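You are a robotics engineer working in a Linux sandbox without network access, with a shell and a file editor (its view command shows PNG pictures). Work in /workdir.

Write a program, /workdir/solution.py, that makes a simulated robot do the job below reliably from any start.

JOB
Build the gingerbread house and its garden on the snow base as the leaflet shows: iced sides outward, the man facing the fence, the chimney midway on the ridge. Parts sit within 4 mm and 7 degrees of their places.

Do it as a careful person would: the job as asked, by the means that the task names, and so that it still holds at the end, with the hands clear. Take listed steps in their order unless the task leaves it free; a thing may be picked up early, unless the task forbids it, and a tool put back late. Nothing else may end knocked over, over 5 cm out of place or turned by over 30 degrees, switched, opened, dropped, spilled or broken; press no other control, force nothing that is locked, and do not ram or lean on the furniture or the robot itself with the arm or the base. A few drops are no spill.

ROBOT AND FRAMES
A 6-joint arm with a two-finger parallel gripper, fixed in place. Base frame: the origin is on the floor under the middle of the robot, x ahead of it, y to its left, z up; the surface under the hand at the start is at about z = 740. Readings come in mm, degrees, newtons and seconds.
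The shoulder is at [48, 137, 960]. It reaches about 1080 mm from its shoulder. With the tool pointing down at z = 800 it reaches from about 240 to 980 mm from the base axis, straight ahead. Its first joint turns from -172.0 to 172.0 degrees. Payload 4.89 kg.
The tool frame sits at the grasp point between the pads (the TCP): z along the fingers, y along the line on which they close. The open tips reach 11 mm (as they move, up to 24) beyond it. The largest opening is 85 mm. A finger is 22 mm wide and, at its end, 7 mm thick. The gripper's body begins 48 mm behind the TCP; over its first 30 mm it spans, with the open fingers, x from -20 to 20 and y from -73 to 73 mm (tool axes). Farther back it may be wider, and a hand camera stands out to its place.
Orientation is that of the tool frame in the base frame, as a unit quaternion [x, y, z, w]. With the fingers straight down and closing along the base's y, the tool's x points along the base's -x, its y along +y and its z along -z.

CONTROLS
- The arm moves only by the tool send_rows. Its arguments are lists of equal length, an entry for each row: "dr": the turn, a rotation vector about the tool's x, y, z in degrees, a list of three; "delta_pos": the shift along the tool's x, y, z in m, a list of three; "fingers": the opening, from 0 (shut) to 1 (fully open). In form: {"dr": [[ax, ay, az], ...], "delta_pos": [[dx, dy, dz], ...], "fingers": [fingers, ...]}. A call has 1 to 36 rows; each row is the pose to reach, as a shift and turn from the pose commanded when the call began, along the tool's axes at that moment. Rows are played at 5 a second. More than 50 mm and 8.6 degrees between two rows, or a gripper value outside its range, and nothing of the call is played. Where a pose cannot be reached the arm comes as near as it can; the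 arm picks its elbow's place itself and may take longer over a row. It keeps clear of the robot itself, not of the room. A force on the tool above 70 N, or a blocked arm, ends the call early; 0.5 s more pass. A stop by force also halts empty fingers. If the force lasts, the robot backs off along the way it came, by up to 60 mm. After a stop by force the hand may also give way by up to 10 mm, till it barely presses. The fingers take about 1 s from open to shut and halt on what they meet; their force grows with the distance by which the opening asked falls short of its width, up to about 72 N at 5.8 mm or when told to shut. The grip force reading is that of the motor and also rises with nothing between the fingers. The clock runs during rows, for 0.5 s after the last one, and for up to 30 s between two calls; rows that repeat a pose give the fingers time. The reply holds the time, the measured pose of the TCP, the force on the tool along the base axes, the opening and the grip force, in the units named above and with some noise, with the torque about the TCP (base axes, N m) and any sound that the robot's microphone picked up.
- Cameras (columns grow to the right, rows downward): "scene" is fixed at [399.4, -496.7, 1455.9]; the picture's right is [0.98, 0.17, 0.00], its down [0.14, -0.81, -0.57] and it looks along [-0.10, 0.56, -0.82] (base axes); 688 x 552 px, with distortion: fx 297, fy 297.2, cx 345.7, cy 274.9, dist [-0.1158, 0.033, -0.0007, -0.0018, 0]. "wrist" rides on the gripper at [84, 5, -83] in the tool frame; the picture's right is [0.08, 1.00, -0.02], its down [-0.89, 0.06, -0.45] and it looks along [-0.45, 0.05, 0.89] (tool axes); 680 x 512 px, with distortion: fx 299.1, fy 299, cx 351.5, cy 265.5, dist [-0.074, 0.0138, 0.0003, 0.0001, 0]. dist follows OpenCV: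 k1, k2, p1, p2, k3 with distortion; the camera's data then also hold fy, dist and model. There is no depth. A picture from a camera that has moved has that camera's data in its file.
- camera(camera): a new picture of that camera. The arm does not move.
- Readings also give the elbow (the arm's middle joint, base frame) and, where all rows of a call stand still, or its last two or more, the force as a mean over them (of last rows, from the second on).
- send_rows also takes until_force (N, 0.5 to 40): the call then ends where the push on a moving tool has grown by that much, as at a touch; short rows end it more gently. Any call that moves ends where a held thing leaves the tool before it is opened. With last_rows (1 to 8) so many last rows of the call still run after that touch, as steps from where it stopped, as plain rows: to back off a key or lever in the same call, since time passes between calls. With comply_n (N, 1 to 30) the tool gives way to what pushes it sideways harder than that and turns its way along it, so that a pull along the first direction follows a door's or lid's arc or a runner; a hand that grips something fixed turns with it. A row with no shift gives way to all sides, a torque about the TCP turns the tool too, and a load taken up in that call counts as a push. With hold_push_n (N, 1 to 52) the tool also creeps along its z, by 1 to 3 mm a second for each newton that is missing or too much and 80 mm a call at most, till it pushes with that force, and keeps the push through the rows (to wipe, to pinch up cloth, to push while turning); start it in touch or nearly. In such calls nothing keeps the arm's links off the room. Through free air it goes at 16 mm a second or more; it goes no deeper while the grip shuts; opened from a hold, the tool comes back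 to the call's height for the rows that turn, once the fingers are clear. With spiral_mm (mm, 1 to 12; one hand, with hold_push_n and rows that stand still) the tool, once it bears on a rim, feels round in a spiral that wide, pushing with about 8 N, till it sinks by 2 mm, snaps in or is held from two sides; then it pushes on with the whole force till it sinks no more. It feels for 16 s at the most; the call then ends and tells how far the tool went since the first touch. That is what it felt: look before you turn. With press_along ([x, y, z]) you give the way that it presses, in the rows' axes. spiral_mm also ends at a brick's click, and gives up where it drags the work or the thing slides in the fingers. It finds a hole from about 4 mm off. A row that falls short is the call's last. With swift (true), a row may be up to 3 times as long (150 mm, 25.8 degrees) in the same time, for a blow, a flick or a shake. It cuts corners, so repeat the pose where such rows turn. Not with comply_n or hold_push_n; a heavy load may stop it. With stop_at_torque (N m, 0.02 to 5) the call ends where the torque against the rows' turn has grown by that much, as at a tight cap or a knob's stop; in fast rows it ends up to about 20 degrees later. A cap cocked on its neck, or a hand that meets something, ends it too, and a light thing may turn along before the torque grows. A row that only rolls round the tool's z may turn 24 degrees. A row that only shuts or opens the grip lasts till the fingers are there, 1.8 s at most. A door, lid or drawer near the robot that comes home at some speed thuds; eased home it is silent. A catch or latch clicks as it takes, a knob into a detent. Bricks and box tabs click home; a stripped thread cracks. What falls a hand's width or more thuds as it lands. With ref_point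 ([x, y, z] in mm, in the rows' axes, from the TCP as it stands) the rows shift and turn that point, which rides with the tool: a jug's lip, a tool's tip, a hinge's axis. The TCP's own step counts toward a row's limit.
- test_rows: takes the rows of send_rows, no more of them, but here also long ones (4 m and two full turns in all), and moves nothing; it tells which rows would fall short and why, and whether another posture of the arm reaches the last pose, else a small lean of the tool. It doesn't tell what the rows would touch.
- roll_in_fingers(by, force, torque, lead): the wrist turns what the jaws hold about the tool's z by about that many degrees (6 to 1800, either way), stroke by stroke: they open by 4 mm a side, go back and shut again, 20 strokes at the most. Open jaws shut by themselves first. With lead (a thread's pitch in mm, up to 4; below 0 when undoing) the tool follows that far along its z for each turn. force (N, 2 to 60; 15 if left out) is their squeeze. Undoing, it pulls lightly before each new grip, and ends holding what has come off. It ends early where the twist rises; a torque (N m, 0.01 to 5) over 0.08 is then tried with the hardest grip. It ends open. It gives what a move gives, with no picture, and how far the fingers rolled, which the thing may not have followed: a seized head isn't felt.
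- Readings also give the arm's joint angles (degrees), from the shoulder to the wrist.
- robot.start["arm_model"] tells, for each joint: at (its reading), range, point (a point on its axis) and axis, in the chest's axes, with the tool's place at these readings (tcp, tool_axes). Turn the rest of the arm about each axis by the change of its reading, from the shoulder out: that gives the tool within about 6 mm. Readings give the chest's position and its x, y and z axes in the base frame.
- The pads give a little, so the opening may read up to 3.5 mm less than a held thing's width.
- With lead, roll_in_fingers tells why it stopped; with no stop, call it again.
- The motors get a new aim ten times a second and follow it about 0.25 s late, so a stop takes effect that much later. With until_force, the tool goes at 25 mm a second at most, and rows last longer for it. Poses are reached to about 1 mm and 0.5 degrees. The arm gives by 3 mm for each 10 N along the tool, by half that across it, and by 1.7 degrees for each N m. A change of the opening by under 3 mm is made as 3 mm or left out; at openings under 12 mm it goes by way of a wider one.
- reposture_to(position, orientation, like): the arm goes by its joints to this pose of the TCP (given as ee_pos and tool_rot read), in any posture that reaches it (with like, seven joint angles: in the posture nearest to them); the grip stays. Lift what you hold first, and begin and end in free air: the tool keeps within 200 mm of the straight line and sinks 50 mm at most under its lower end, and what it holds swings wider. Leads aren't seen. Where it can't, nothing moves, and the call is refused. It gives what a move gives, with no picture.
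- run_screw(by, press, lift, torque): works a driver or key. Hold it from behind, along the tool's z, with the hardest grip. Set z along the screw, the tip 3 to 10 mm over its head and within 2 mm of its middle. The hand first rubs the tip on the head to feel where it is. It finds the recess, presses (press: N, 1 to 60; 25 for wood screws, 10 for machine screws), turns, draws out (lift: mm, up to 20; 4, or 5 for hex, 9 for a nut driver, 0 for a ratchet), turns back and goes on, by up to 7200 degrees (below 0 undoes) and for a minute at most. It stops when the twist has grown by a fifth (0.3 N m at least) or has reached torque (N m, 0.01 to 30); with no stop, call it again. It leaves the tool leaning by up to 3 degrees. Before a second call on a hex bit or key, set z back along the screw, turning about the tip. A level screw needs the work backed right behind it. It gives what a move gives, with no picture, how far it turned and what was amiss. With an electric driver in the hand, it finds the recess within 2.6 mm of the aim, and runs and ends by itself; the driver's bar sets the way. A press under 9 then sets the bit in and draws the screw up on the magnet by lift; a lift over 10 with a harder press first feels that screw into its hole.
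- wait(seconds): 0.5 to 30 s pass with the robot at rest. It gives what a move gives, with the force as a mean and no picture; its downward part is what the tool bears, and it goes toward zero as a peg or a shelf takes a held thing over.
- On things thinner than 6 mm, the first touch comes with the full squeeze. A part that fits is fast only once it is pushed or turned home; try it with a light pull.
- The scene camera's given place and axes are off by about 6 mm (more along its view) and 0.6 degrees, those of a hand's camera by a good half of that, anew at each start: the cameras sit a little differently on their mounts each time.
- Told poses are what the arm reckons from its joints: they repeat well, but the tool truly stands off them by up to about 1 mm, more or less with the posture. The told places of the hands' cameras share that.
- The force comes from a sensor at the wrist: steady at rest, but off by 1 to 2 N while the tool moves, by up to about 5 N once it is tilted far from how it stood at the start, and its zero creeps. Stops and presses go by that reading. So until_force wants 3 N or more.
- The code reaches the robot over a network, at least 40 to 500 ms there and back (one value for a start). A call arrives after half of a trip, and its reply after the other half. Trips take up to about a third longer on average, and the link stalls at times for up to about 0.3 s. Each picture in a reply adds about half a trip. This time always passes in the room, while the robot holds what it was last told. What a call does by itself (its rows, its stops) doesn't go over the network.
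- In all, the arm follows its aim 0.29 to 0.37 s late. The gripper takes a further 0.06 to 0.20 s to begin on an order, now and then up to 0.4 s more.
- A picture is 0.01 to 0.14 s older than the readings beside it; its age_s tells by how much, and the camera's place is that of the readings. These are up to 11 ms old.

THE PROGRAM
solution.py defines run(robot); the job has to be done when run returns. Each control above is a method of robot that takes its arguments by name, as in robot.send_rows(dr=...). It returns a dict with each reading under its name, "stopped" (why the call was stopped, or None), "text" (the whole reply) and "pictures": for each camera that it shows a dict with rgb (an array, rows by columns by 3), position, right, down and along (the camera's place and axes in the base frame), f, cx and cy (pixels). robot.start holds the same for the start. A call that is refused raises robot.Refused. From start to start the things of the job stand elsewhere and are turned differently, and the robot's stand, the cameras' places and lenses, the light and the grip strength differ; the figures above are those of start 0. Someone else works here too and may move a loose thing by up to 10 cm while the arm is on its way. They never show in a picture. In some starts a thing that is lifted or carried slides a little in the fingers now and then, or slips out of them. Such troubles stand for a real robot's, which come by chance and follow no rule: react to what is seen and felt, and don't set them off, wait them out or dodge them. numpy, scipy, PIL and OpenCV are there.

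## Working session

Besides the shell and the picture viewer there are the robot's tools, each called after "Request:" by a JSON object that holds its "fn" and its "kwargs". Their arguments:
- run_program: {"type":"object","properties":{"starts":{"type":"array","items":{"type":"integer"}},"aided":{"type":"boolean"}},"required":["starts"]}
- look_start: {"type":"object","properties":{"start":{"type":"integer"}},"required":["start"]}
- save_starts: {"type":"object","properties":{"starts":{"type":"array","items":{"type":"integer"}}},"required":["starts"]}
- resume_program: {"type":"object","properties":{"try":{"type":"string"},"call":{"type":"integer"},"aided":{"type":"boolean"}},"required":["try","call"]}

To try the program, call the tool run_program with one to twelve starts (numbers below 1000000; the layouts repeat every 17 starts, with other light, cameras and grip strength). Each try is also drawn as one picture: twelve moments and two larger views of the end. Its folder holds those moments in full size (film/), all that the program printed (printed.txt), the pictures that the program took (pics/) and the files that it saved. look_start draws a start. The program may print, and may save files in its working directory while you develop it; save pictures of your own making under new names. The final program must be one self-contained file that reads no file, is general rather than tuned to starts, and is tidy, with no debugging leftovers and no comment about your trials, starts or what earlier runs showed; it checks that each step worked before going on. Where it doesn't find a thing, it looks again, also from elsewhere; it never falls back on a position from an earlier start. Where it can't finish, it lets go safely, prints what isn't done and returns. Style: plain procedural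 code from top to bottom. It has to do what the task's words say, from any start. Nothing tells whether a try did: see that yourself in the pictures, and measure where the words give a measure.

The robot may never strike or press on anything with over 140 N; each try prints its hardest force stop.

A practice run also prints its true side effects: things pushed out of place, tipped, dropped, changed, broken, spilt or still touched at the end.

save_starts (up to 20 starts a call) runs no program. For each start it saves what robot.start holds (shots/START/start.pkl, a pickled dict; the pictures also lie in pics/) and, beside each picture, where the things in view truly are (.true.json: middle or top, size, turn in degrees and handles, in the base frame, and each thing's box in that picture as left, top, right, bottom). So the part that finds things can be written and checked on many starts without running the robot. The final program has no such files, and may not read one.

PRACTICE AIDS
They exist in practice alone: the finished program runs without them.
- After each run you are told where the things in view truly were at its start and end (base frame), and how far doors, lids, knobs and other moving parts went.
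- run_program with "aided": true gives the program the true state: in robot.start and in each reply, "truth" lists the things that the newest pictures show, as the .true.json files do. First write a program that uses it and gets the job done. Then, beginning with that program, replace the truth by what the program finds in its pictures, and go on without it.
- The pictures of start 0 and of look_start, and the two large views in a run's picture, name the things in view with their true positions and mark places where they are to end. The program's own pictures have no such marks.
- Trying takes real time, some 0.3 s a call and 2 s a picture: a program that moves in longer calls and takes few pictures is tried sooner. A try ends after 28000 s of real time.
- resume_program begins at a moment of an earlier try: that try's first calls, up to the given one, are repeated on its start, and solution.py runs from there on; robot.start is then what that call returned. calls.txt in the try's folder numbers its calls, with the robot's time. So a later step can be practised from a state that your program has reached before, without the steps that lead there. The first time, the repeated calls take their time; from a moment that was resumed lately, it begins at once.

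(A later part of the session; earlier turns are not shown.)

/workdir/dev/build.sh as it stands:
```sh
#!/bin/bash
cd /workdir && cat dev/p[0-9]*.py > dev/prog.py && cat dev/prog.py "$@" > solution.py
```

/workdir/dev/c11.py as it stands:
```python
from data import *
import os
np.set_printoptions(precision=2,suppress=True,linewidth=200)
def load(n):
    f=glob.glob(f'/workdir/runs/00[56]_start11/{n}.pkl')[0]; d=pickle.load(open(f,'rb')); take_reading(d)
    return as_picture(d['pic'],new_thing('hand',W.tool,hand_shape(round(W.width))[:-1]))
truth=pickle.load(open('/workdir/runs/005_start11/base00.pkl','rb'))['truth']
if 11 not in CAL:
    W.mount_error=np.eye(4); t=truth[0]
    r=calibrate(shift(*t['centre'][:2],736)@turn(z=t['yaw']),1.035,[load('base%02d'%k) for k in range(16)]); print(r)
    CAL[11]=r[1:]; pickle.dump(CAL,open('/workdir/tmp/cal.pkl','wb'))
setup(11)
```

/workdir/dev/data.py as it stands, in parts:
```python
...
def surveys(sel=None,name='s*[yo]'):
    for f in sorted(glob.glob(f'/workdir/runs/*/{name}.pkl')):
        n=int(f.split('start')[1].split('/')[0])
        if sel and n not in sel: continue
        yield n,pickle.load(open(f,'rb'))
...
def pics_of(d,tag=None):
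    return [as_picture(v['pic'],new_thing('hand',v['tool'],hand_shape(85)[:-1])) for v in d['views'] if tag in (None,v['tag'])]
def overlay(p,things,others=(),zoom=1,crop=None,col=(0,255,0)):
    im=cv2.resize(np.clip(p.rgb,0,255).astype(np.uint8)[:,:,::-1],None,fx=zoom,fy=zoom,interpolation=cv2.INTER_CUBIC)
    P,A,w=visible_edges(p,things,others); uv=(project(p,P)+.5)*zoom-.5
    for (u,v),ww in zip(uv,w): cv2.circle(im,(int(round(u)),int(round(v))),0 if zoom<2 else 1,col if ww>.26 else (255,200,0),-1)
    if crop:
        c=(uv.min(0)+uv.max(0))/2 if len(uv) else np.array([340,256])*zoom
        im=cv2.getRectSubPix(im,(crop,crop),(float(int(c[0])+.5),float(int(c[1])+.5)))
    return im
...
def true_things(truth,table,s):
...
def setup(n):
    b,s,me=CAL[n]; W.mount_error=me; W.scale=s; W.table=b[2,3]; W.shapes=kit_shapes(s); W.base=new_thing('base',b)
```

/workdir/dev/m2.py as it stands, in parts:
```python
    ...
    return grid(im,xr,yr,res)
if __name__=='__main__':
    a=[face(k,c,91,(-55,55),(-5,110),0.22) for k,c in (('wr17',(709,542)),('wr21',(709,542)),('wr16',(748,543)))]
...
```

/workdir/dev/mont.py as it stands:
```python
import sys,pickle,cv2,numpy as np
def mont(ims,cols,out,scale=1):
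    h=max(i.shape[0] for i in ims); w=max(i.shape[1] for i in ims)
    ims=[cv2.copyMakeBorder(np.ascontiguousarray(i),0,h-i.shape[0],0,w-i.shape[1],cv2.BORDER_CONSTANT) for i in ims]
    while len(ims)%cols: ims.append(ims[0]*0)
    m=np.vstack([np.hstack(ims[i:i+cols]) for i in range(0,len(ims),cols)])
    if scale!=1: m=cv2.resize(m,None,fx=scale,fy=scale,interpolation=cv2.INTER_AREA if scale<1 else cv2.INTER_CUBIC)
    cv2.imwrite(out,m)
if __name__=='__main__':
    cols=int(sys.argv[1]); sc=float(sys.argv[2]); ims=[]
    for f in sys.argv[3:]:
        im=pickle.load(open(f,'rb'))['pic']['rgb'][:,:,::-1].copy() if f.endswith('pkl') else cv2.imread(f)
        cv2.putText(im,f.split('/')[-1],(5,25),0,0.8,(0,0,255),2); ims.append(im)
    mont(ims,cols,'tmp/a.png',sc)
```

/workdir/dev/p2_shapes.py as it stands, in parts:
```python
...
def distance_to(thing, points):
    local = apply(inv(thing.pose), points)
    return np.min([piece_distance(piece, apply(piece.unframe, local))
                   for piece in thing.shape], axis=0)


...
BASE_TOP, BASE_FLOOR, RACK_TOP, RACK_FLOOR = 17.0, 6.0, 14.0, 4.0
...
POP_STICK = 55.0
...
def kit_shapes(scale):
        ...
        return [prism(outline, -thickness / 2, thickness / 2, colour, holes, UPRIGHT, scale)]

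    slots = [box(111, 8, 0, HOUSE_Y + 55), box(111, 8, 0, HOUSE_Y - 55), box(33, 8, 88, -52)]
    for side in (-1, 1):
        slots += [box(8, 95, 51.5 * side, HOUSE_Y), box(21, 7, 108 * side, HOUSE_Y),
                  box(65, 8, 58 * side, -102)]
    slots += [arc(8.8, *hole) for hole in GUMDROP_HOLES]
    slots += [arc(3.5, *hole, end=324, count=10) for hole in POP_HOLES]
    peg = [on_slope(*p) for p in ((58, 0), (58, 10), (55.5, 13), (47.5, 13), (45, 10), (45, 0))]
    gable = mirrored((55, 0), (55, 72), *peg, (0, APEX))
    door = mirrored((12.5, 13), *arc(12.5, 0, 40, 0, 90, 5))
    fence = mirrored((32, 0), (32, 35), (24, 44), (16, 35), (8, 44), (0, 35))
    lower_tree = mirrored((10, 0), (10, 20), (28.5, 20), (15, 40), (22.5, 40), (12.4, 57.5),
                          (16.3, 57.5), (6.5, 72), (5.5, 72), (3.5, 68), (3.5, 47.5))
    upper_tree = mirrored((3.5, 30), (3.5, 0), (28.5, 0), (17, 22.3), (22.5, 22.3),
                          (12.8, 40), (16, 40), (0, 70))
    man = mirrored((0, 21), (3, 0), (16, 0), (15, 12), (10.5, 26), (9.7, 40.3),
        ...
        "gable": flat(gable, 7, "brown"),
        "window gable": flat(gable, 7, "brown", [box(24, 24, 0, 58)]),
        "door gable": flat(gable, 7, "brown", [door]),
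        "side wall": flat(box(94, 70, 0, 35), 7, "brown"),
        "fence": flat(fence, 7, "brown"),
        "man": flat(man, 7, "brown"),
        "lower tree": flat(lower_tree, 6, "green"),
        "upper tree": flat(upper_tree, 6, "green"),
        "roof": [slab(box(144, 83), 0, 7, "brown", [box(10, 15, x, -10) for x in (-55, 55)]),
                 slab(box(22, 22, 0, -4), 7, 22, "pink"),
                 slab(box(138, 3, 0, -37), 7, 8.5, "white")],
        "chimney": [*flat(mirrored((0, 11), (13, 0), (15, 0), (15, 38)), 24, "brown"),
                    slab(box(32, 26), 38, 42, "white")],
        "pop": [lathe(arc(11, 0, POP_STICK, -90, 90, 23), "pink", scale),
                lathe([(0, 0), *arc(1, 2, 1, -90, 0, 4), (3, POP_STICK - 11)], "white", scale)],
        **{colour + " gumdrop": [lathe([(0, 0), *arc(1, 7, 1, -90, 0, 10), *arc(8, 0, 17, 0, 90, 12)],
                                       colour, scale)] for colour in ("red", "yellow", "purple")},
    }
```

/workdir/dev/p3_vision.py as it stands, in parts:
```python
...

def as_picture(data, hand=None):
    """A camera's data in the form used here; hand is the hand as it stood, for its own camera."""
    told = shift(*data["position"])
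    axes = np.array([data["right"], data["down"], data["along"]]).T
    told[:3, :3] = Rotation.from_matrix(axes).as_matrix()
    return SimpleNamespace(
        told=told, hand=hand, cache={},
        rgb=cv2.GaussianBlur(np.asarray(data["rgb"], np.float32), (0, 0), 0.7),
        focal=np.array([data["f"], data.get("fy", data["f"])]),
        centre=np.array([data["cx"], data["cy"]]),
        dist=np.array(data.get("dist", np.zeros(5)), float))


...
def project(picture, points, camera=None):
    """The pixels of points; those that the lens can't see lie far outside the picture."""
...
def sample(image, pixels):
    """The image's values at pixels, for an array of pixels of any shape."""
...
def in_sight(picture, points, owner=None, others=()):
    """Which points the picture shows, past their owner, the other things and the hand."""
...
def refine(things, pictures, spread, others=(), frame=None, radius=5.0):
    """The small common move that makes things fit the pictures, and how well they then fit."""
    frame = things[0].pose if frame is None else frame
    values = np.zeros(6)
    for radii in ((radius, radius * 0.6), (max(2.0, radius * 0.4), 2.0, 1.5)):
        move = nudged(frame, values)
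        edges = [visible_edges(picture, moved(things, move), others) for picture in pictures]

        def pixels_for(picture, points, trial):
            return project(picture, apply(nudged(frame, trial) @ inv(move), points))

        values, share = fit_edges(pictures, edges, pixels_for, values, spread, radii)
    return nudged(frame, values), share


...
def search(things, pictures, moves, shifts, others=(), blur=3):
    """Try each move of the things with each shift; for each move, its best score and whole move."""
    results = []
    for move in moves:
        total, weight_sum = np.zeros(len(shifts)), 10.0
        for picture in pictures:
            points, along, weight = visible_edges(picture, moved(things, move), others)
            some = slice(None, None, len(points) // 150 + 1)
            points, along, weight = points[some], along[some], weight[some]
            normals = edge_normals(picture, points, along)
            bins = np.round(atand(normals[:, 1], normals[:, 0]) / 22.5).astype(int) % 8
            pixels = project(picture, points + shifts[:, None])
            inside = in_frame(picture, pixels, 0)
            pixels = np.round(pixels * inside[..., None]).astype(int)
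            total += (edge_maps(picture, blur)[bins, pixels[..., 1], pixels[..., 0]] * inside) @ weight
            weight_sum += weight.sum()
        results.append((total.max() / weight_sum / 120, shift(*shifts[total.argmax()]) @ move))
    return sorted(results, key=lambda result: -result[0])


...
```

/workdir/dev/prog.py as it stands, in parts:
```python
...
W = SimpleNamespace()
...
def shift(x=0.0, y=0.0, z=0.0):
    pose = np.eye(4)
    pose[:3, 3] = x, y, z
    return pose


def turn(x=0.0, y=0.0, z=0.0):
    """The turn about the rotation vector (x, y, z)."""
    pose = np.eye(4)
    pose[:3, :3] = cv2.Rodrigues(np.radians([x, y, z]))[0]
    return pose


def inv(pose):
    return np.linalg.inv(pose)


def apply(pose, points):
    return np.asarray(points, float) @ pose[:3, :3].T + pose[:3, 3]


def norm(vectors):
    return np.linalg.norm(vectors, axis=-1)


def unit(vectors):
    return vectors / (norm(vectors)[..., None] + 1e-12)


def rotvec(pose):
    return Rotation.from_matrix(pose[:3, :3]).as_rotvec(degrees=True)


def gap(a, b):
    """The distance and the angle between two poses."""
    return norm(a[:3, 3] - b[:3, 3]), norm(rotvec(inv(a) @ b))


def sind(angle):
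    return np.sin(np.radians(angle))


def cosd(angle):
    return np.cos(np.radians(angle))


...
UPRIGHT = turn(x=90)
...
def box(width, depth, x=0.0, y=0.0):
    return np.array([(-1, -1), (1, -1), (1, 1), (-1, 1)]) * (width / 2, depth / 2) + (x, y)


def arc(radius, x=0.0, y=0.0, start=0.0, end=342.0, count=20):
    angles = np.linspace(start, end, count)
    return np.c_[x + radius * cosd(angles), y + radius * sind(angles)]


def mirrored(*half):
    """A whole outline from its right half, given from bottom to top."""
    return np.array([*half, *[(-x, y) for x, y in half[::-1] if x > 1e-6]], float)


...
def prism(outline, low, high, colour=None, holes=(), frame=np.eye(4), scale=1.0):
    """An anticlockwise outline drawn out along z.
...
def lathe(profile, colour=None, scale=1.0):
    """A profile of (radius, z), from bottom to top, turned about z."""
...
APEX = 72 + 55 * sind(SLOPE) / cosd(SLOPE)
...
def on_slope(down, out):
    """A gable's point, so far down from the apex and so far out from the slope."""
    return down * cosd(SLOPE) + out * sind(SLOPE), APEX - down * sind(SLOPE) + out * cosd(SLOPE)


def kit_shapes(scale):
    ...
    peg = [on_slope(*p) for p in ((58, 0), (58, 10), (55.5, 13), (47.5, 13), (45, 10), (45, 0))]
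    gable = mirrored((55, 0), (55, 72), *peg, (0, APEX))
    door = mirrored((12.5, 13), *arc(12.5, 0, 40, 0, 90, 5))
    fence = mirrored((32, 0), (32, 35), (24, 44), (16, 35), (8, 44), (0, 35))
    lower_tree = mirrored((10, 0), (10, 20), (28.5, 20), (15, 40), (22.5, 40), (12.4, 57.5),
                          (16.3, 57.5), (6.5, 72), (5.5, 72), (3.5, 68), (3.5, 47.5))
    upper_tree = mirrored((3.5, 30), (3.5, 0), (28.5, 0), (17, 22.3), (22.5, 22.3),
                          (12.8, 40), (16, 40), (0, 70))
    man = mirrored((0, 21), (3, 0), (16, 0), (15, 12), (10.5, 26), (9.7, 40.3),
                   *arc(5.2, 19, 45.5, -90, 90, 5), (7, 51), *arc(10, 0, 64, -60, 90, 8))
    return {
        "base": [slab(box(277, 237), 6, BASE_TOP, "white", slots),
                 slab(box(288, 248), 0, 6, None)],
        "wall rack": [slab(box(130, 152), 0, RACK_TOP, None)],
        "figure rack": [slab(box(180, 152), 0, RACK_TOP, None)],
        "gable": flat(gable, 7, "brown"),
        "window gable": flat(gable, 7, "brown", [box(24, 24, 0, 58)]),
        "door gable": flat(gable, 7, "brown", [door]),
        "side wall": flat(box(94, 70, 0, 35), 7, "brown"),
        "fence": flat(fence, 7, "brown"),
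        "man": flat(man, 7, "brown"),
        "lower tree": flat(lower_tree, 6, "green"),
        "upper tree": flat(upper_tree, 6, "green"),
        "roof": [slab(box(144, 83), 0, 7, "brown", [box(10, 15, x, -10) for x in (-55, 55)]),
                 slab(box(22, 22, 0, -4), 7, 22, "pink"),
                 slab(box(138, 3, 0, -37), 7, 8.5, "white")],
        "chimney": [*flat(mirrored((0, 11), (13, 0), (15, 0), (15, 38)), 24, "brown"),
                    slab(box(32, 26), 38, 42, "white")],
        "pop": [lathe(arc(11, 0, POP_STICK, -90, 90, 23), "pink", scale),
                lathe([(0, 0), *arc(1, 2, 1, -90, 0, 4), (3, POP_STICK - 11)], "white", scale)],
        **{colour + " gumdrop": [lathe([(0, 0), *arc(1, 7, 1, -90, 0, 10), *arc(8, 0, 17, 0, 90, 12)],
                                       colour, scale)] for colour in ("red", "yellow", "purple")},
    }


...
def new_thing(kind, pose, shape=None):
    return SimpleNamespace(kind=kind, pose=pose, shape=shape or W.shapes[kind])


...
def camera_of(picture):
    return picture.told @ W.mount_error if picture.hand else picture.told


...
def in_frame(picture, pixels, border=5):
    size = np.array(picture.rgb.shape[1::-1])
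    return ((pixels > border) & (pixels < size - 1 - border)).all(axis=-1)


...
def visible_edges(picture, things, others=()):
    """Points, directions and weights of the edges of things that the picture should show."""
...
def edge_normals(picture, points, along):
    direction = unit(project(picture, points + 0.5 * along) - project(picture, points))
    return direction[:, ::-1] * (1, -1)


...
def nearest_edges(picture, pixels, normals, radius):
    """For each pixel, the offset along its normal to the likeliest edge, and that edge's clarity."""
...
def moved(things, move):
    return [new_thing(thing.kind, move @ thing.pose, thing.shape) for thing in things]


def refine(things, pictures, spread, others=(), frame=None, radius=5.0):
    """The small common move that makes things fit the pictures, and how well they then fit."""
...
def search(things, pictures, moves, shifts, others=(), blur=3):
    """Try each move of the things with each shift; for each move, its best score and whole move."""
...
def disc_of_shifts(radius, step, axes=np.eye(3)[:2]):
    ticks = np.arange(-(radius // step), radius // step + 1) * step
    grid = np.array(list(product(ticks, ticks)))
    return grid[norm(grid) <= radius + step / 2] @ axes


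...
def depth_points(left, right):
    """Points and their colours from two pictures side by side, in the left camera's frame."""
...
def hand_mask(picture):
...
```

View /workdir/tmp/a.png

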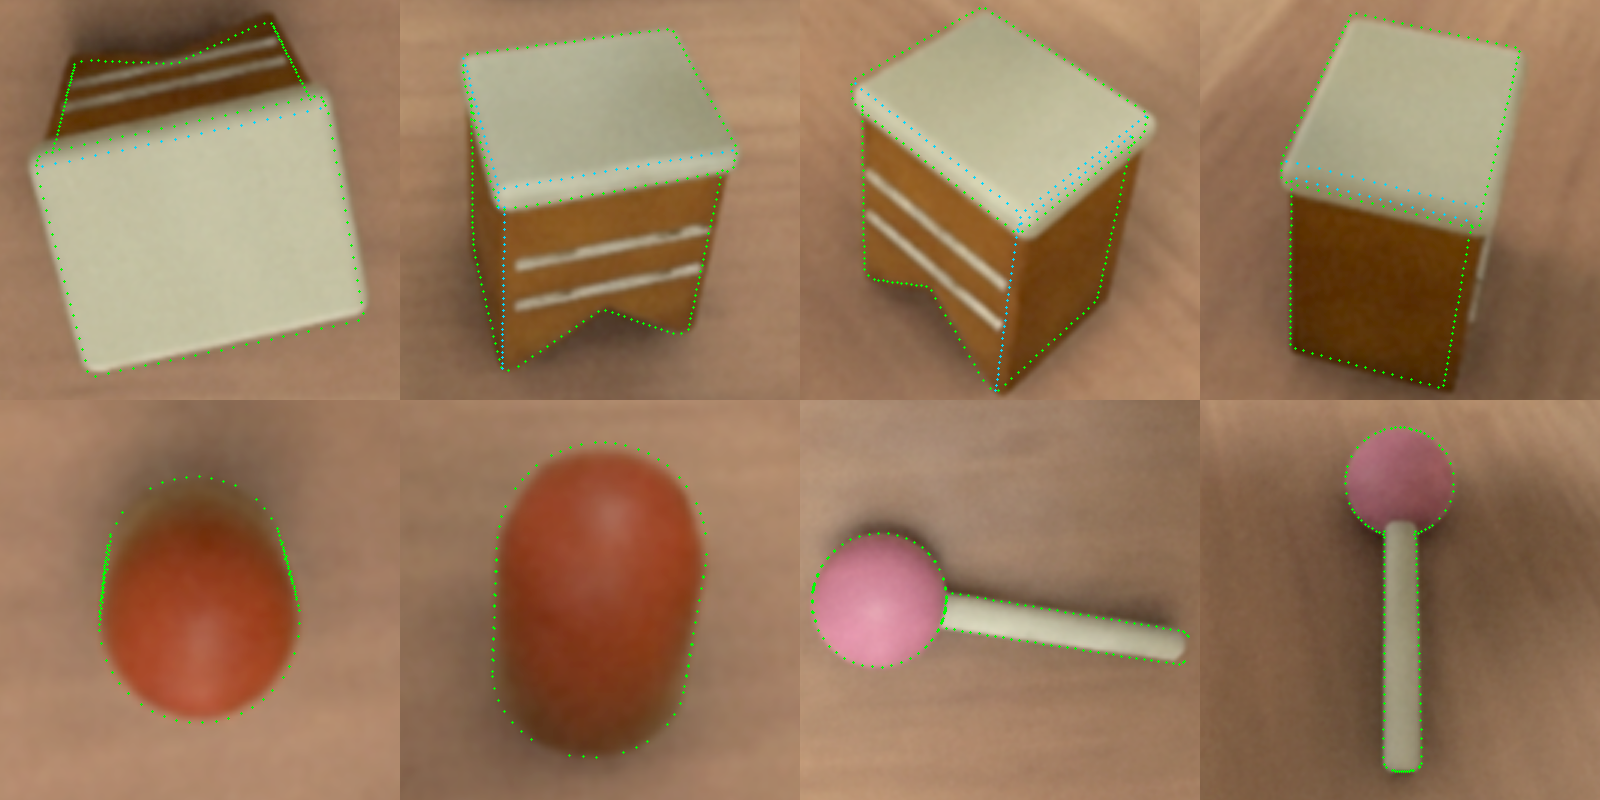

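```bash
cd /workdir && cat > dev/t7.py <<'E'
from c11 import *
ims=[]; s=W.scale
T=true_things(truth,W.table,s)
def rack(kind,parts,names,show):
    G=[t for t in T if t.kind in parts]; P=[load(n) for n in names]
    if kind=='wall rack':
        pose=shift(*np.mean([t.pose[:2,3] for t in G],0),W.table)@turn(z=-89)
    else: pose=shift(*np.mean([t.pose[:2,3] for t in G if 'tree' in t.kind],0),W.table)@turn(z=-84)@shift(y=-38*s)
    G=[new_thing(kind,pose)]+G
    for t in G:
        m,sh=refine([t],P,[3,3,3,2,2,2],G,radius=4); print(t.kind,round(sh,2),(inv(t.pose)@m@t.pose)[:3,3],rotvec(inv(t.pose)@m@t.pose),(inv(pose)@m@t.pose)[:3,3]/s); t.pose=m@t.pose
    for k in show: ims.append((255*(overlay(P[k],G,zoom=2.4,crop=600)/255)**.7).astype(np.uint8)[::-1,::-1])
    for k,p in enumerate(P): print(k,np.round(apply(inv(pose),camera_of(p)[:3,3])),end='')
rack('wall rack',['side wall','window gable','door gable'],['wr%d'%k for k in range(16,26)],eval(sys.argv[1]))
rack('figure rack',['fence','man','lower tree','upper tree'],['gr%d'%k for k in range(26,37)],eval(sys.argv[2]))
mont(ims,3,'/workdir/tmp/a.png',1)
E
python dev/t7.py 1,4,8 1,4,8
```

```text
wall rack 0.0 [0. 0. 0.] [ 0.  0. -0.] [0. 0. 0.]
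window gable 0.0 [0. 0. 0.] [0. 0. 0.] [-0.22 56.38  4.  ]
door gable 0.0 [0. 0. 0.] [0. 0. 0.] [ 0.09 18.79  4.  ]
side wall 0.0 [-0.  0.  0.] [0. 0. 0.] [  0.39 -18.8    4.  ]
side wall 0.0 [-0.  0.  0.] [0. 0. 0.] [ -0.26 -56.37   4.  ]
0 [ -18. -108.  295.]1 [ -19. -209.  210.]2 [-15. -59. 281.]3 [-103.  -80.  247.]4 [-129.   16.  248.]5 [-64.  73. 267.]6 [  79. -102.  248.]7 [ 94. -16. 268.]8 [ 78.  56. 267.]9 [ 16.  95. 268.]figure rack 0.0 [-0. -0.  0.] [0. 0. 0.] [-0. -0.  0.]
lower tree 0.0 [ 0. -0.  0.] [0. 0. 0.] [-44.78  56.75   4.  ]
upper tree 0.0 [-0.  0.  0.] [0. 0. 0.] [44.39 57.07  4.  ]
fence 0.0 [0. 0. 0.] [0. 0. 0.] [-44.97 -18.8    4.  ]
lower tree 0.0 [ 0. -0.  0.] [0. 0. 0.] [-44.87  18.98   4.  ]
upper tree 0.0 [-0.  0.  0.] [0. 0. 0.] [45.26 19.19  4.  ]
fence 0.0 [0. 0. 0.] [0. 0. 0.] [-45.06 -56.57   4.  ]
man 0.0 [0. 0. 0.] [0. 0. 0.] [ 45.16 -18.58   4.  ]
0 [-23. -94. 247.]1 [ -34. -182.  173.]2 [-14. -18. 248.]3 [-100.  -66.  211.]4 [-116.   24.  211.]5 [-65.  99. 211.]6 [  3. 118. 211.]7 [  1. 157. 175.]8 [  64. -100.  211.]9 [115. -25. 211.]10 [ 99.  63. 211.]
```

View /workdir/tmp/a.png

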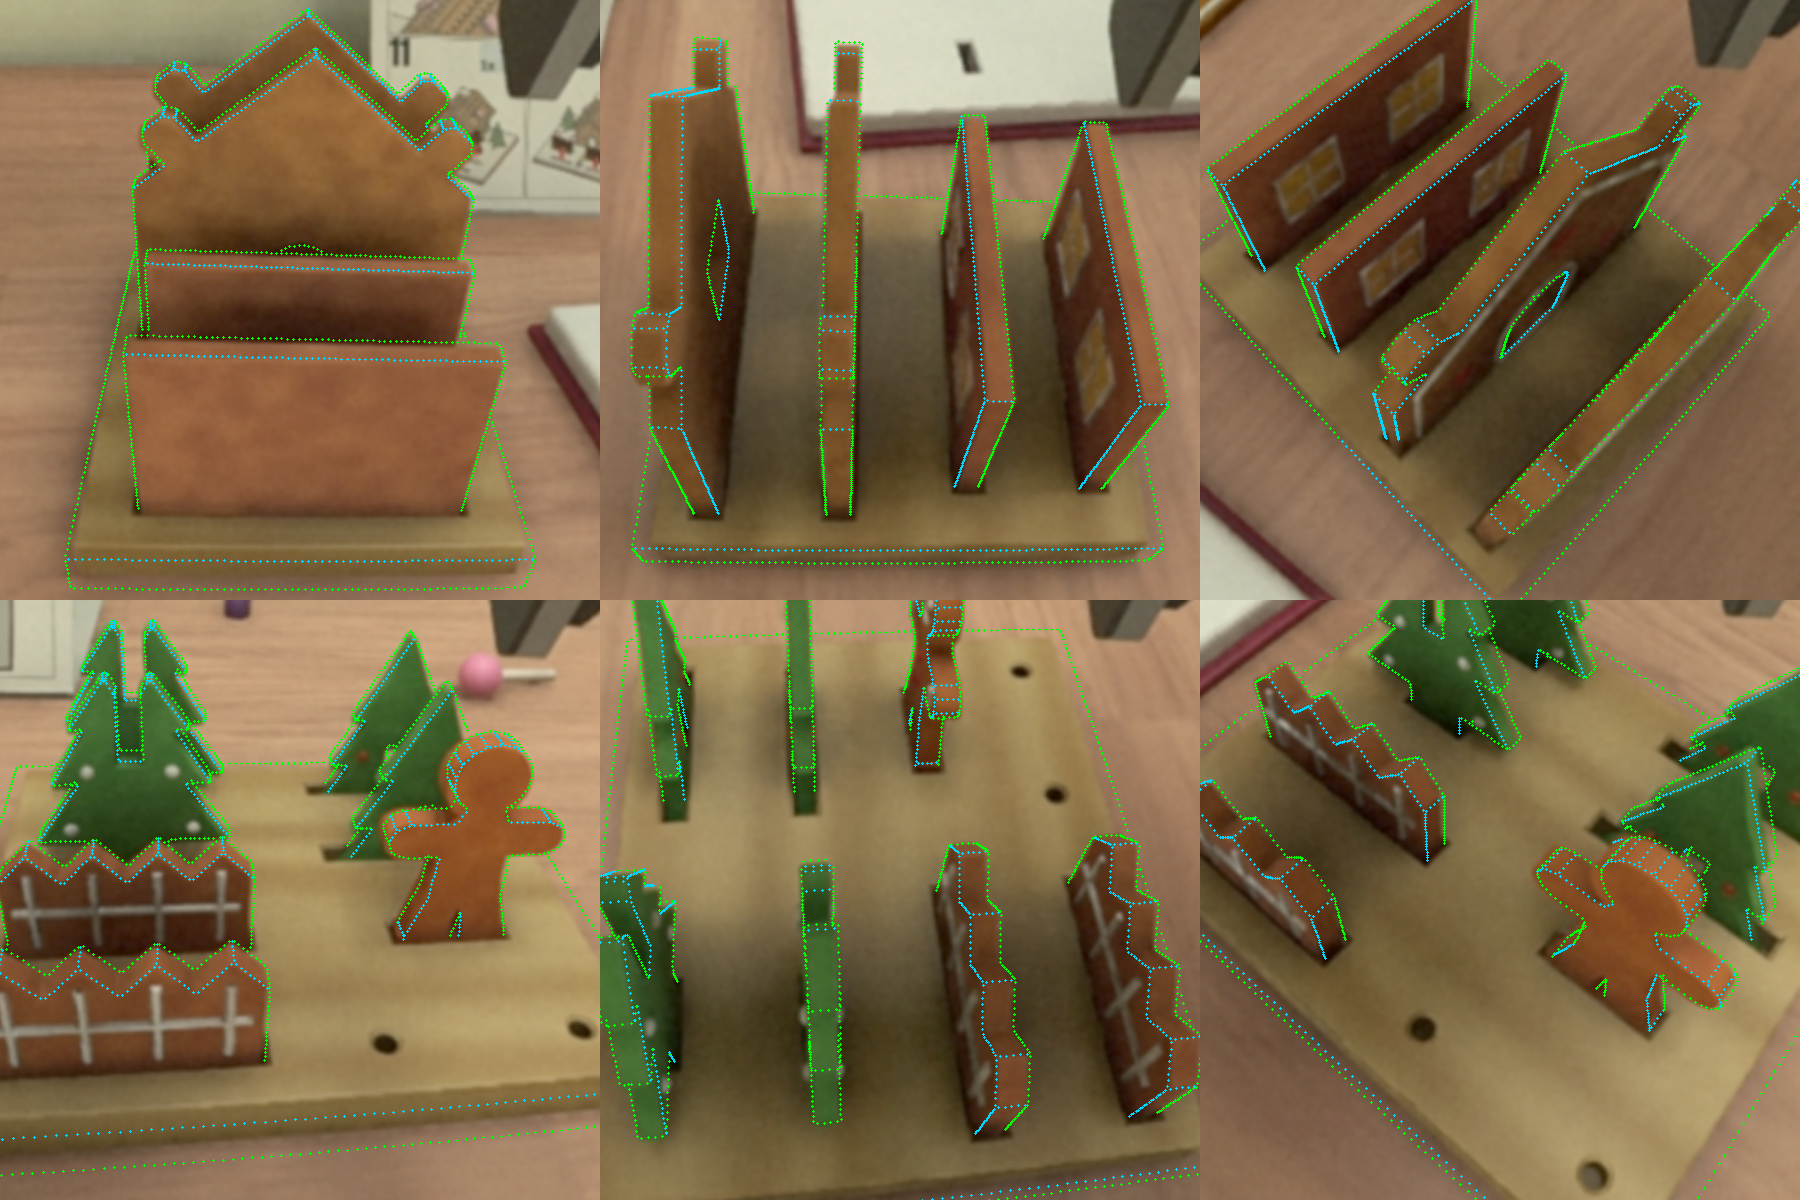

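```bash
cd /workdir && python - <<'E'
p='/workdir/dev/p3_vision.py'; s=open(p).read()
s=s.replace('''def as_picture(''','''def without(things, unwanted):
    return [thing for thing in things if not any(thing is other for other in unwanted)]


def as_picture(''')
s=s.replace('''    values = np.zeros(6)
    for radii in ((radius''','''    values, others = np.zeros(6), without(others, things)
    for radii in ((radius''')
s=s.replace('''    results = []
    for move in moves:''','''    results, others = [], without(others, things)
    for move in moves:''')
open(p,'w').write(s)
E
dev/build.sh; cat > dev/t8.py <<'E'
from c11 import *
s=W.scale
def face(pose,P,G,xr,yr,res=0.3,best=2):
    X,Y=np.meshgrid(np.arange(*xr,res),np.arange(yr[1],yr[0],-res)); pts=apply(pose,np.c_[X.ravel(),Y.ravel(),0*X.ravel()]*W.scale)
    acc=np.zeros((len(pts),3)); ws=np.zeros(len(pts))+1e-12
    for p in P:
        e=apply(inv(pose),camera_of(p)[:3,3]); w=max(0,unit(e)[2])**6*(300/norm(e))**6
        if w<1e-5: continue
        k=in_sight(p,pts,None,G)*w; acc+=k[:,None]*sample(p.rgb,project(p,pts)); ws+=k
    im=(255*((acc/ws[:,None]).reshape(*X.shape,3)[:,:,::-1]/255)**.6).astype(np.uint8).copy()
    for x in range(-200,200,10):
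        if xr[0]<=x<=xr[1]: u=int((x-xr[0])/res); im[::4,u:u+1]=(255,255,255); cv2.putText(im,str(x),(u,10),0,.3,(255,255,0))
        if yr[0]<=x<=yr[1]: v=int((yr[1]-x)/res); im[v:v+1,::4]=(255,255,255); cv2.putText(im,str(x),(0,v),0,.3,(255,255,0))
    return im
if __name__=='__main__':
    T=true_things(truth,W.table,s); ims=[]
    PW=[load('wr%d'%k) for k in range(16,26)]; PG=[load('gr%d'%k) for k in range(26,37)]
    def first(k): return [t for t in T if t.kind==k][0]
    for k in ('window gable','door gable','side wall','man'):
        t=first(k); ims.append(face(t.pose@UPRIGHT@shift(z=3.6*s),PG if k=='man' else PW,without(T,[t]),(-60,60),(0,122)))
    G=[t for t in T if 'gable' in t.kind or 'wall' in t.kind]
    ims.append(face(shift(*np.mean([t.pose[:2,3] for t in G],0),W.table+14*s)@turn(z=-89),PW,G,(-100,100),(-100,100),.5))
    pose=shift(*np.mean([t.pose[:2,3] for t in T if 'tree' in t.kind],0),W.table+14*s)@turn(z=-84)@shift(y=-38*s)
    ims.append(face(pose,PG,T[1:],(-100,100),(-100,100),.5))
    for n,d in surveys([204,206]):
        setup(n); T=true_things(d['start']['truth'],W.table,W.scale); t=first('window gable')
        ims.append(face(t.pose@turn(z=180*(n==204))@UPRIGHT@shift(z=3.6*s),pics_of(d),without(T,[t]),(-60,60),(0,122)))
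    mont(ims,4,'/workdir/tmp/a.png',1)
E
python dev/t8.py
```

```text
(no output)
```

View /workdir/tmp/a.png

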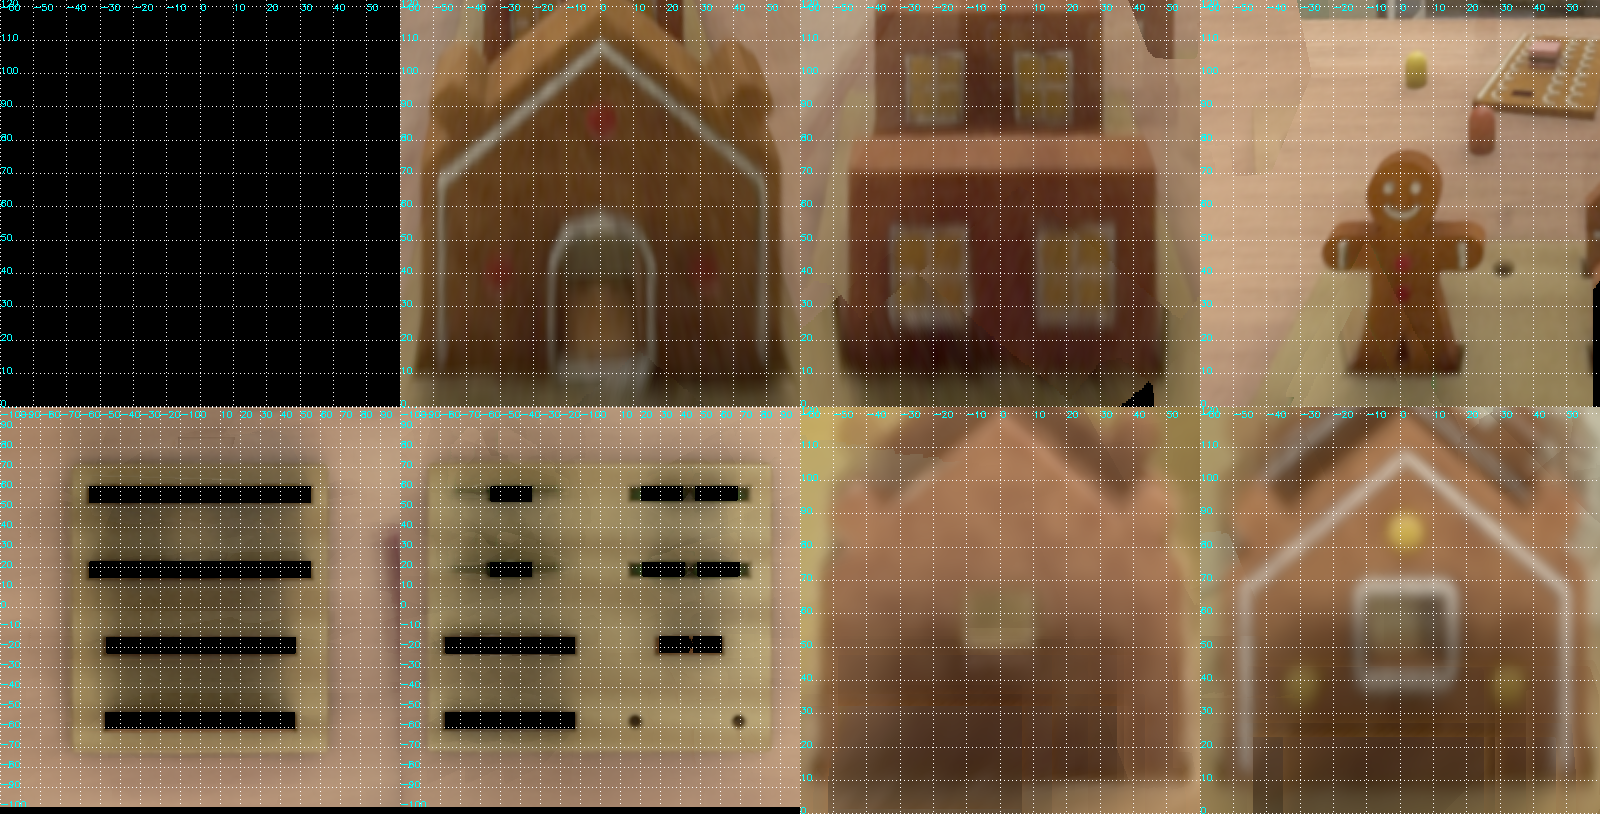

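```bash
cd /workdir
python - <<'E'
p='/workdir/dev/p2_shapes.py'; s=open(p).read()
s=s.replace("box(130, 152)","box(127, 144)").replace("box(180, 152)","box(171, 144)").replace("box(24, 24, 0, 58)","box(22, 24, 0, 55)")
s=s.replace("mirrored((0, 21), (3, 0), (16, 0), (15, 12), (10.5, 26), (9.7, 40.3),","mirrored((16, 0), (15, 12), (10.5, 26), (9.7, 40.3),")
s=s.replace("*arc(8, 0, 17, 0, 90, 12)","*arc(8, 0, 16, 0, 90, 12)")
open(p,'w').write(s)
E
dev/build.sh; cat > dev/t9.py <<'E'
from c11 import *
import prog
s=W.scale
def fitdims(name,make,x0,pose,P,others=(),spread=[3,3,0,0,0,3]):
    """least squares on edge offsets by coordinate search"""
    x=np.array(x0,float)
    def cost(x,pose):
        t=new_thing('x',pose,make(x)); num=den=0
        for p in P:
            pts,al,w=visible_edges(p,[t],others)
            if len(pts)<3: continue
            o,c=nearest_edges(p,project(p,pts),edge_normals(p,pts,al),3); num+=(w*c*np.exp(-(o/1.3)**2)).sum(); den+=(w*c).sum()
        return num/den
    for st in (1,.5,.5,.25,.25):
        m,sh=refine([new_thing('x',pose,make(x))],P,spread,others,radius=3); pose=m@pose; b=cost(x,pose)
        for i in range(len(x)):
            for sg in (1,-1):
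                y=x.copy(); y[i]+=sg*st; c=cost(y,pose)
                if c>b: x,b=y,c; break
    print(name,x,round(b,2),round(sh,2),pose[:3,3])
slab=lambda o,l,h,holes=(): prism(o,l,h,None,holes,scale=s)
flat=lambda o,t,holes=(): [prism(o,-t/2,t/2,None,holes,UPRIGHT,s)]
T=true_things(truth,W.table,s); first=lambda k:[t for t in T if t.kind==k][0]
fitdims('chim',lambda x:[*flat(mirrored((0,x[0]),(x[1],0),(x[2],0),(x[2],x[3])),x[4]),slab(box(x[5],x[6]),x[3],x[7])],[11,13,15,38,24,33,27,42],shift(395,385.4,W.table)@turn(z=104.3),[load('ch0%d'%k) for k in range(6)])
fitdims('gum',lambda x:[lathe([(0,0),*arc(1,x[0]-1,1,-90,0,10),*arc(x[1],0,x[2]-x[1],0,90,12)],None,s)],[8,8,24],shift(526.3,-46.5,W.table),[load('gd1%d'%k) for k in (1,2,3)])
PW=[load('wr%d'%k) for k in range(16,26)]; PG=[load('gr%d'%k) for k in range(26,37)]
g=first('door gable')
fitdims('gable',lambda x:flat(mirrored((55,10),(55,72),*[on_slope(*p) for p in ((x[0],0),(x[0],x[2]-x[3]),(x[0]-x[4],x[2]),(x[1]+x[4],x[2]),(x[1],x[2]-x[3]),(x[1],0))],(0,APEX)),x[5]),[58,45,13,3,2.5,7],g.pose,PW,without(T,[g]),[3,3,3,1,1,1])
r=first('roof')
fitdims('roof',lambda x:[slab(box(x[0],x[1]),0,7,[box(x[2],x[3],k,x[4]) for k in (-55,55)]),slab(box(x[5],x[6],0,x[7]),7,x[8])],[144,83,10,15,-10,22,22,-4,22],shift(383,601,W.table)@turn(z=101),[load('rf%02d'%k) for k in range(6,11)])
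E
python dev/t9.py
```

```text
chim [11.25 13.75 15.5  37.75 23.5  33.25 26.   41.  ] 0.66 0.58 [395.18 384.91 736.5 ]
gum [ 7.75  7.75 24.  ] 0.85 0.76 [526.17 -46.56 736.5 ]
gable [59.   46.   13.25  3.25  2.    6.5 ] 0.77 0.69 [707.44 542.36 739.59]
roof [143.    81.75  10.5   15.5  -10.    22.    22.25  -4.75  21.  ] 0.81 0.73 [383.1  601.15 736.5 ]
```

```bash
cd /workdir && python - <<'E'
p='/workdir/dev/p2_shapes.py'; s=open(p).read()
s=s.replace("((58, 0), (58, 10), (55.5, 13), (47.5, 13), (45, 10), (45, 0))","((59.2, 0), (59.2, 10), (57, 13.4), (48, 13.4), (45.8, 10), (45.8, 0))")
s=s.replace("mirrored((0, 11), (13, 0), (15, 0), (15, 38))","mirrored((0, 11.4), (13.6, 0), (15.7, 0), (15.7, 38))").replace("slab(box(32, 26), 38, 42","slab(box(33.2, 25.8), 38, 41.2")
s=s.replace("slab(box(22, 22, 0, -4), 7, 22","slab(box(22, 22, 0, -4.7), 7, 21.4").replace("slab(box(144, 83)","slab(box(143.5, 82.4)")
open(p,'w').write(s)
E
cat > dev/p5_things.py <<'E'


# ---------------------------------------------------------------- colours

# Shares of red, green and blue under white light, how far they may stray, and the least brightness.
COLOURS = {"white": ((0.335, 0.335, 0.33), 0.04, 0.6),
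           "pink": ((0.42, 0.265, 0.315), 0.055, 0.45),
           "green": ((0.32, 0.48, 0.20), 0.09, 0.08),
           "brown": ((0.54, 0.31, 0.15), 0.12, 0.05),
           "red": ((0.62, 0.18, 0.20), 0.11, 0.2),
           "yellow": ((0.50, 0.41, 0.09), 0.085, 0.35),
           "purple": ((0.34, 0.22, 0.44), 0.12, 0.15)}


def measure_white(pictures):
    points = apply(W.base.pose, W.base.shape[0].skin[1::2])
    colours = np.concatenate([sample(picture.rgb, project(picture, points))[in_sight(picture, points)]
                              for picture in pictures])
    unclipped = colours[colours.max(axis=1) <= np.percentile(colours.max(axis=1), 25)]
    return np.median(unclipped / unclipped[:, 1:2], axis=0) * np.median(colours[:, 1])


def likeness(colours, name):
    """How well colours agree with a named one, from 0 to 1."""
    shares, stray, least = COLOURS[name]
    balanced = colours / W.white + 0.005
    total = balanced.sum(axis=-1)
    off = norm(balanced / total[..., None] - np.float32(shares)) / stray
    return np.exp(-off ** 2) * np.minimum(total / (3 * least), 1) ** 3


def colour_fit(things, pictures, others=()):
    """How well the pictures show the colours of things where they would be."""
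    seen = {}
    for picture, thing in product(pictures, things):
        for piece in thing.shape:
            if piece.colour:
                points = apply(thing.pose, piece.skin)
                owner = None if piece.turned else thing
                points = points[in_sight(picture, points, owner, without([*things, *others], [thing]))]
                colours = sample(picture.rgb, project(picture, points))
                seen.setdefault(piece.colour, []).extend(likeness(colours, piece.colour))
    return np.mean([np.sum(values) / (len(values) + 2) for values in seen.values()])


# ---------------------------------------------------------------- maps of the table

CELL = 4.0
GRID = np.dstack(np.meshgrid(np.arange(-100, 1300, CELL), np.arange(-1200, 1200, CELL), indexing="ij"))


def cells_of(points):
    index = np.round((points[..., :2] - GRID[0, 0]) / CELL).astype(int)
    index = np.clip(index, 0, np.array(GRID.shape[:2]) - 1)
    return index[..., 0], index[..., 1]


def level(height):
    return np.dstack([GRID, np.broadcast_to(height, GRID.shape[:2])])


def height_map(clouds):
    """The heights over the table that at least two clouds of depth points agree on."""
    maps = np.zeros((len(clouds) + 2, *GRID.shape[:2]), np.float32)
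    for heights, (picture, points, _) in zip(maps, clouds):
        points = apply(camera_of(picture), points)
        np.maximum.at(heights, cells_of(points), points[:, 2] - W.table)
    return ndimage.median_filter(np.sort(maps, axis=0)[-2], 3)


def colour_map(pictures, colour, height):
    """How much each cell at that height shows the colour; near pictures count most."""
    spots = level(height)
    total, weight_sum = np.zeros(GRID.shape[:2]), np.full(GRID.shape[:2], 0.03)
    for picture in pictures:
        distance = norm(spots - camera_of(picture)[:3, 3])
        near = distance < 700
        pixels = project(picture, spots[near])
        weight = in_frame(picture, pixels) * (sample(hand_mask(picture), pixels) == 0)
        weight = weight * (400 / np.maximum(distance[near], 300)) ** 6
        total[near] += weight * likeness(sample(picture.rgb, pixels), colour)
        weight_sum[near] += weight
    return total / weight_sum


def peaks(field, radius, count):
    """The places of the clearest spots of about that radius in a map."""
    blobs = (ndimage.gaussian_filter(field, 0.5 * radius / CELL)
             - ndimage.gaussian_filter(field, 1.5 * radius / CELL))
    tops = (blobs == ndimage.maximum_filter(blobs, int(3 * radius / CELL))) & (blobs > 0.03)
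    return GRID[tops][np.argsort(-blobs[tops])[:count]]


def find_leaflets(clouds):
    """The leaflets, which are white sheets that lean back by 30 degrees, as things to keep clear of."""
    points = np.concatenate([apply(camera_of(picture), points[likeness(1.5 * colours, "white") > 0.4])
                             for picture, points, colours in clouds]) - (0, 0, W.table)
    points = np.unique(np.round(points[(points[:, 2] > 35) & (points[:, 2] < 240)] / 5), axis=0) * 5
    leaflets = []
    while len(points) > 400 and len(leaflets) < 3:
        sheets = []
        for yaw in range(-100, 100):
            foot = points @ (cosd(yaw), sind(yaw), -sind(30) / cosd(30))
            counts, bounds = np.histogram(foot, np.arange(0, 1400, 3))
            middle = bounds[ndimage.uniform_filter(counts, 3).argmax()] + 1.5
            sheets.append((abs(foot - middle) < 5, yaw, middle))
        on_sheet, yaw, foot = max(sheets, key=lambda sheet: sheet[0].sum())
        if on_sheet.sum() < 400 or points[on_sheet, 2].std() < 20:
            break
        left, right = np.percentile(points[on_sheet] @ (-sind(yaw), cosd(yaw), 0), (1, 99))
        shape = [prism([(-4, 0), (170, 0), (170, 300)], -right - 10, -left + 10, frame=UPRIGHT)]
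        leaflets.append(new_thing("leaflet", turn(z=yaw) @ shift(foot, 0, W.table), shape))
        points = points[distance_to(leaflets[-1], points + (0, 0, W.table)) > 40]
    return leaflets


# ---------------------------------------------------------------- finding the parts

RACKED = {"wall rack": [("side wall", 0, -57), ("side wall", 0, -19), ("gable", 0, 19), ("gable", 0, 57)],
          "figure rack": [("fence", -45, -57), ("fence", -45, -19), ("man", 45, -19),
                          ("lower tree", -45, 19), ("lower tree", -45, 57),
                          ("upper tree", 45, 19), ("upper tree", 45, 57)]}

# The spot by which each loose thing is noticed: its colour, its radius and its place on the thing.
SPOTS = {"wall rack": (None, 60, (0, 0, 50)),
         "figure rack": ("green", 70, (-5, 38, 45)),
         "roof": ("pink", 11, (0, -4.7, 20)),
         "chimney": ("white", 14, (0, 0, 40)),
         "pop": ("pink", 10, (0, 0, POP_STICK)),
         **{colour + " gumdrop": (colour, 8, (0, 0, 14)) for colour in ("red", "yellow", "purple")}}

ON_TABLE = (6, 6, 0.5, 0.2, 0.2, 6)


def resting_poses(kind):
    """The ways in which a thing may rest on a level top at z = 0."""
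    def lifted(height, tilt):
        return shift(z=height * W.scale) @ tilt

    if kind == "pop":
        return [lifted(11, turn(x=tilt)) @ shift(z=-POP_STICK * W.scale) for tilt in (81.5, 100)]
    if kind == "chimney":
        return [np.eye(4), lifted(12.5, turn(x=90)), lifted(16, turn(y=90))]
    if "gumdrop" in kind:
        return [np.eye(4), lifted(8, turn(x=90))]
    return [np.eye(4)]


def group_at(kind, pose):
    """A thing, followed by the parts that stand in it if it is a rack."""
    return [new_thing(kind, pose)] + [
        new_thing(part, pose @ shift(x * W.scale, y * W.scale, RACK_FLOOR * W.scale))
        for part, x, y in RACKED.get(kind, [])]


def best_pictures(pictures, point, others, count):
    around = point + 12 * np.array([(0, 0, 1), (1, 1, 0), (1, -1, 0), (-1, 1, 0), (-1, -1, 0)])
    seeing = [picture for picture in pictures if in_sight(picture, around, None, others).mean() > 0.5]
    return sorted(seeing, key=lambda picture: norm(camera_of(picture)[:3, 3] - point))[:count]


def fit_at(kind, rest, place, pictures, others):
    """The best fit of a resting thing with its spot near a place: its score and its group."""
    _, radius, spot = SPOTS[kind]
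    spot = apply(rest, np.multiply(spot, W.scale))
    pivot = shift(*place, spot[2])
    group = group_at(kind, shift(*place - spot[:2]) @ rest)
    pictures = best_pictures(pictures, pivot[:3, 3], others, 5)
    if not pictures:
        return 0.0, group
    step = {"chimney": 15, "roof": 6, "pop": 8}.get(kind, 30 if "gumdrop" in kind else 8)
    yaws = [0] if "gumdrop" in kind and rest[2, 2] > 0.9 else range(0, 360, step)
    moves = [pivot @ turn(z=yaw) @ inv(pivot) for yaw in yaws]
    shifts = disc_of_shifts(0.75 * radius, 2 + radius / 25)
    fits = []
    for _, move in search(group, pictures[:3], moves, shifts, others)[:4]:
        trial = moved(group, move)
        nudge, share = refine(trial, pictures, ON_TABLE, others, move @ pivot)
        trial = moved(trial, nudge)
        fits.append((share * np.sqrt(colour_fit(trial, pictures, others)), trial))
    return max(fits, key=lambda fit: fit[0])


def candidates(kind, pictures, others, allowed=1.0):
    """Fits of a kind of thing at the places where its spot may show, the best first."""
    colour, radius, spot = SPOTS[kind]
    rests = [shift(z=W.table) @ rest for rest in resting_poses(kind)]
    height = apply(rests[0], np.multiply(spot, W.scale))[2]
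    field = colour_map(pictures, colour, height) if colour else 1.0 * (abs(W.clutter - 90) < 45)
    places = [place for place in peaks(field * allowed, radius, 12)
              if all(distance_to(thing, [(*place, height)])[0] > 3 for thing in others)]
    fits = [max((fit_at(kind, rest, place, pictures, others) for rest in rests), key=lambda fit: fit[0])
            for place in places[:2 if kind in RACKED else 5]]
    return sorted(fits, key=lambda fit: -fit[0])


def clear_from_clutter(things):
    """Take known things out of the map of heights, which then holds only unknown ones."""
    raised = W.clutter > 0
    for thing in things:
        for height in np.arange(5, 290 if thing.kind == "leaflet" else 110, 20):
            near = distance_to(thing, level(W.table + height)[raised]) < 18
            W.clutter[tuple(np.argwhere(raised)[near].T)] = 0
E
dev/build.sh; cat > dev/t10.py <<'E'
from data import *
import time
np.set_printoptions(precision=2,suppress=True,linewidth=200)
LF=pickle.load(open('/workdir/tmp/leaf.pkl','rb'))
for n,d in surveys(eval(sys.argv[1]),'stereo'):
    setup(n); P=pics_of(d,'survey'); Q=pics_of(d,'pair'); C=pics_of(d,'cal'); t0=time.time()
    W.white=measure_white(P+C); clouds=[(p,*depth_points(p,q)) for p,q in zip(P,Q)]
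    W.clutter=height_map(clouds); W.clutter[W.clutter<24]=0
    L=find_leaflets(clouds); known=[W.base]+L; clear_from_clutter(known)
    print(n,'leaf',[(np.round(apply(l.pose,[0,-l.shape[0].bounds[:,2].mean(),0])[:2]),round(rotvec(l.pose)[2]),round(np.ptp(l.shape[0].bounds[:,2]))) for l in L],np.round(LF[n-102 if n!=207 else 3]),round(time.time()-t0,1))
    T=true_things(d['views'][5]['truth']+d['start']['truth'],W.table,W.scale)
    for kind in SPOTS:
        t0=time.time(); F=candidates(kind,P+C,known); k=2 if kind in('roof','pop') else 1; o=[]
        for sc,g in F[:k]:
            known+=g; clear_from_clutter(g); t=g[1] if len(g)>1 else g[0]
            e=sorted([(gap(t.pose,u.pose),0) for u in T if u.kind==t.kind])
            o.append(np.round(e[0][0],1) if e else np.round([*t.pose[:2,3],t.pose[2,2]]))
        print('   ',kind,np.array([f[0] for f in F]),*o,round(time.time()-t0,1))
E
python dev/t10.py 204,208,212
```

```text
204 leaf [(array([856., 232.]), 1, 785), (array([ 960., -424.]), 5, 453)] [857. 400. 749. -88.  30. 432. 312.] 2.0
    wall rack [0.72 0.14] [  1.  179.4] 5.2
    figure rack [0.5] [  0.8 179.6] 4.2
    roof [0.66 0.59 0.08 0.07 0.07] [0.9 0.3] [0.6 0.2] 6.7
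    chimney [0.68 0.35 0.35 0.27 0.18] [579. 739.   1.] 6.2
    pop [0.58 0.54 0.14 0.14 0.14] [0.6 0.7] [0.9 1.6] 6.7
    red gumdrop [0.78 0.4  0.36 0.29 0.  ] [833. -13.   1.] 0.9
    yellow gumdrop [0.39 0.26 0.24 0.19 0.18] [460.  43.   1.] 1.8
    purple gumdrop [0.82 0.31 0.22 0.2  0.07] [494. 290.   1.] 1.4
208 leaf [(array([ 969., -126.]), 2, 1151)] [959. 233. 742. -88.  30. 411. 298.] 1.8
    wall rack [0.67 0.15] [  1.2 179.5] 4.1
    figure rack [0.52] [  1.2 179.5] 4.1
    roof [0.6  0.54 0.08 0.07 0.06] [0.6 0.2] [0.9 0.3] 6.8
    chimney [0.65 0.34 0.26 0.21 0.19] [735. 676.   1.] 4.8
    pop [0.66 0.55 0.18 0.17 0.17] [1.6 1.9] [0.8 0.7] 7.3
    red gumdrop [0.77 0.   0.   0.  ] [ 625. -225.    1.] 1.0
    yellow gumdrop [0.72 0.33 0.28 0.19 0.18] [ 960. -129.    1.] 1.7
    purple gumdrop [0.92 0.29 0.17 0.09 0.06] [961.  -9.   1.] 1.3
212 leaf [(array([ 731., -732.]), -37, 1095)] [ 920. -483.  747. -124.   31.  433.  314.] 1.8
    wall rack [0.5  0.09] [  1.6 179.8] 5.2
    figure rack [0.37 0.06] [  1.5 179.5] 8.2
    roof [0.55 0.53 0.08 0.07 0.06] [1.1 0.4] [1.3 0.2] 6.0
    chimney [0.52 0.2  0.17 0.15 0.06] [ 872. -125.    1.] 5.7
    pop [0.67 0.63 0.17 0.17 0.15] [0.6 0.6] [1.4 0.5] 6.0
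    red gumdrop [0.71 0.47 0.01 0.01 0.01] [ 493. -352.    1.] 1.1
    yellow gumdrop [0.49 0.38 0.37 0.27 0.23] [ 409. -465.    1.] 1.3
    purple gumdrop [0.8  0.1  0.09 0.07 0.06] [ 396. -702.    1.] 0.9
```

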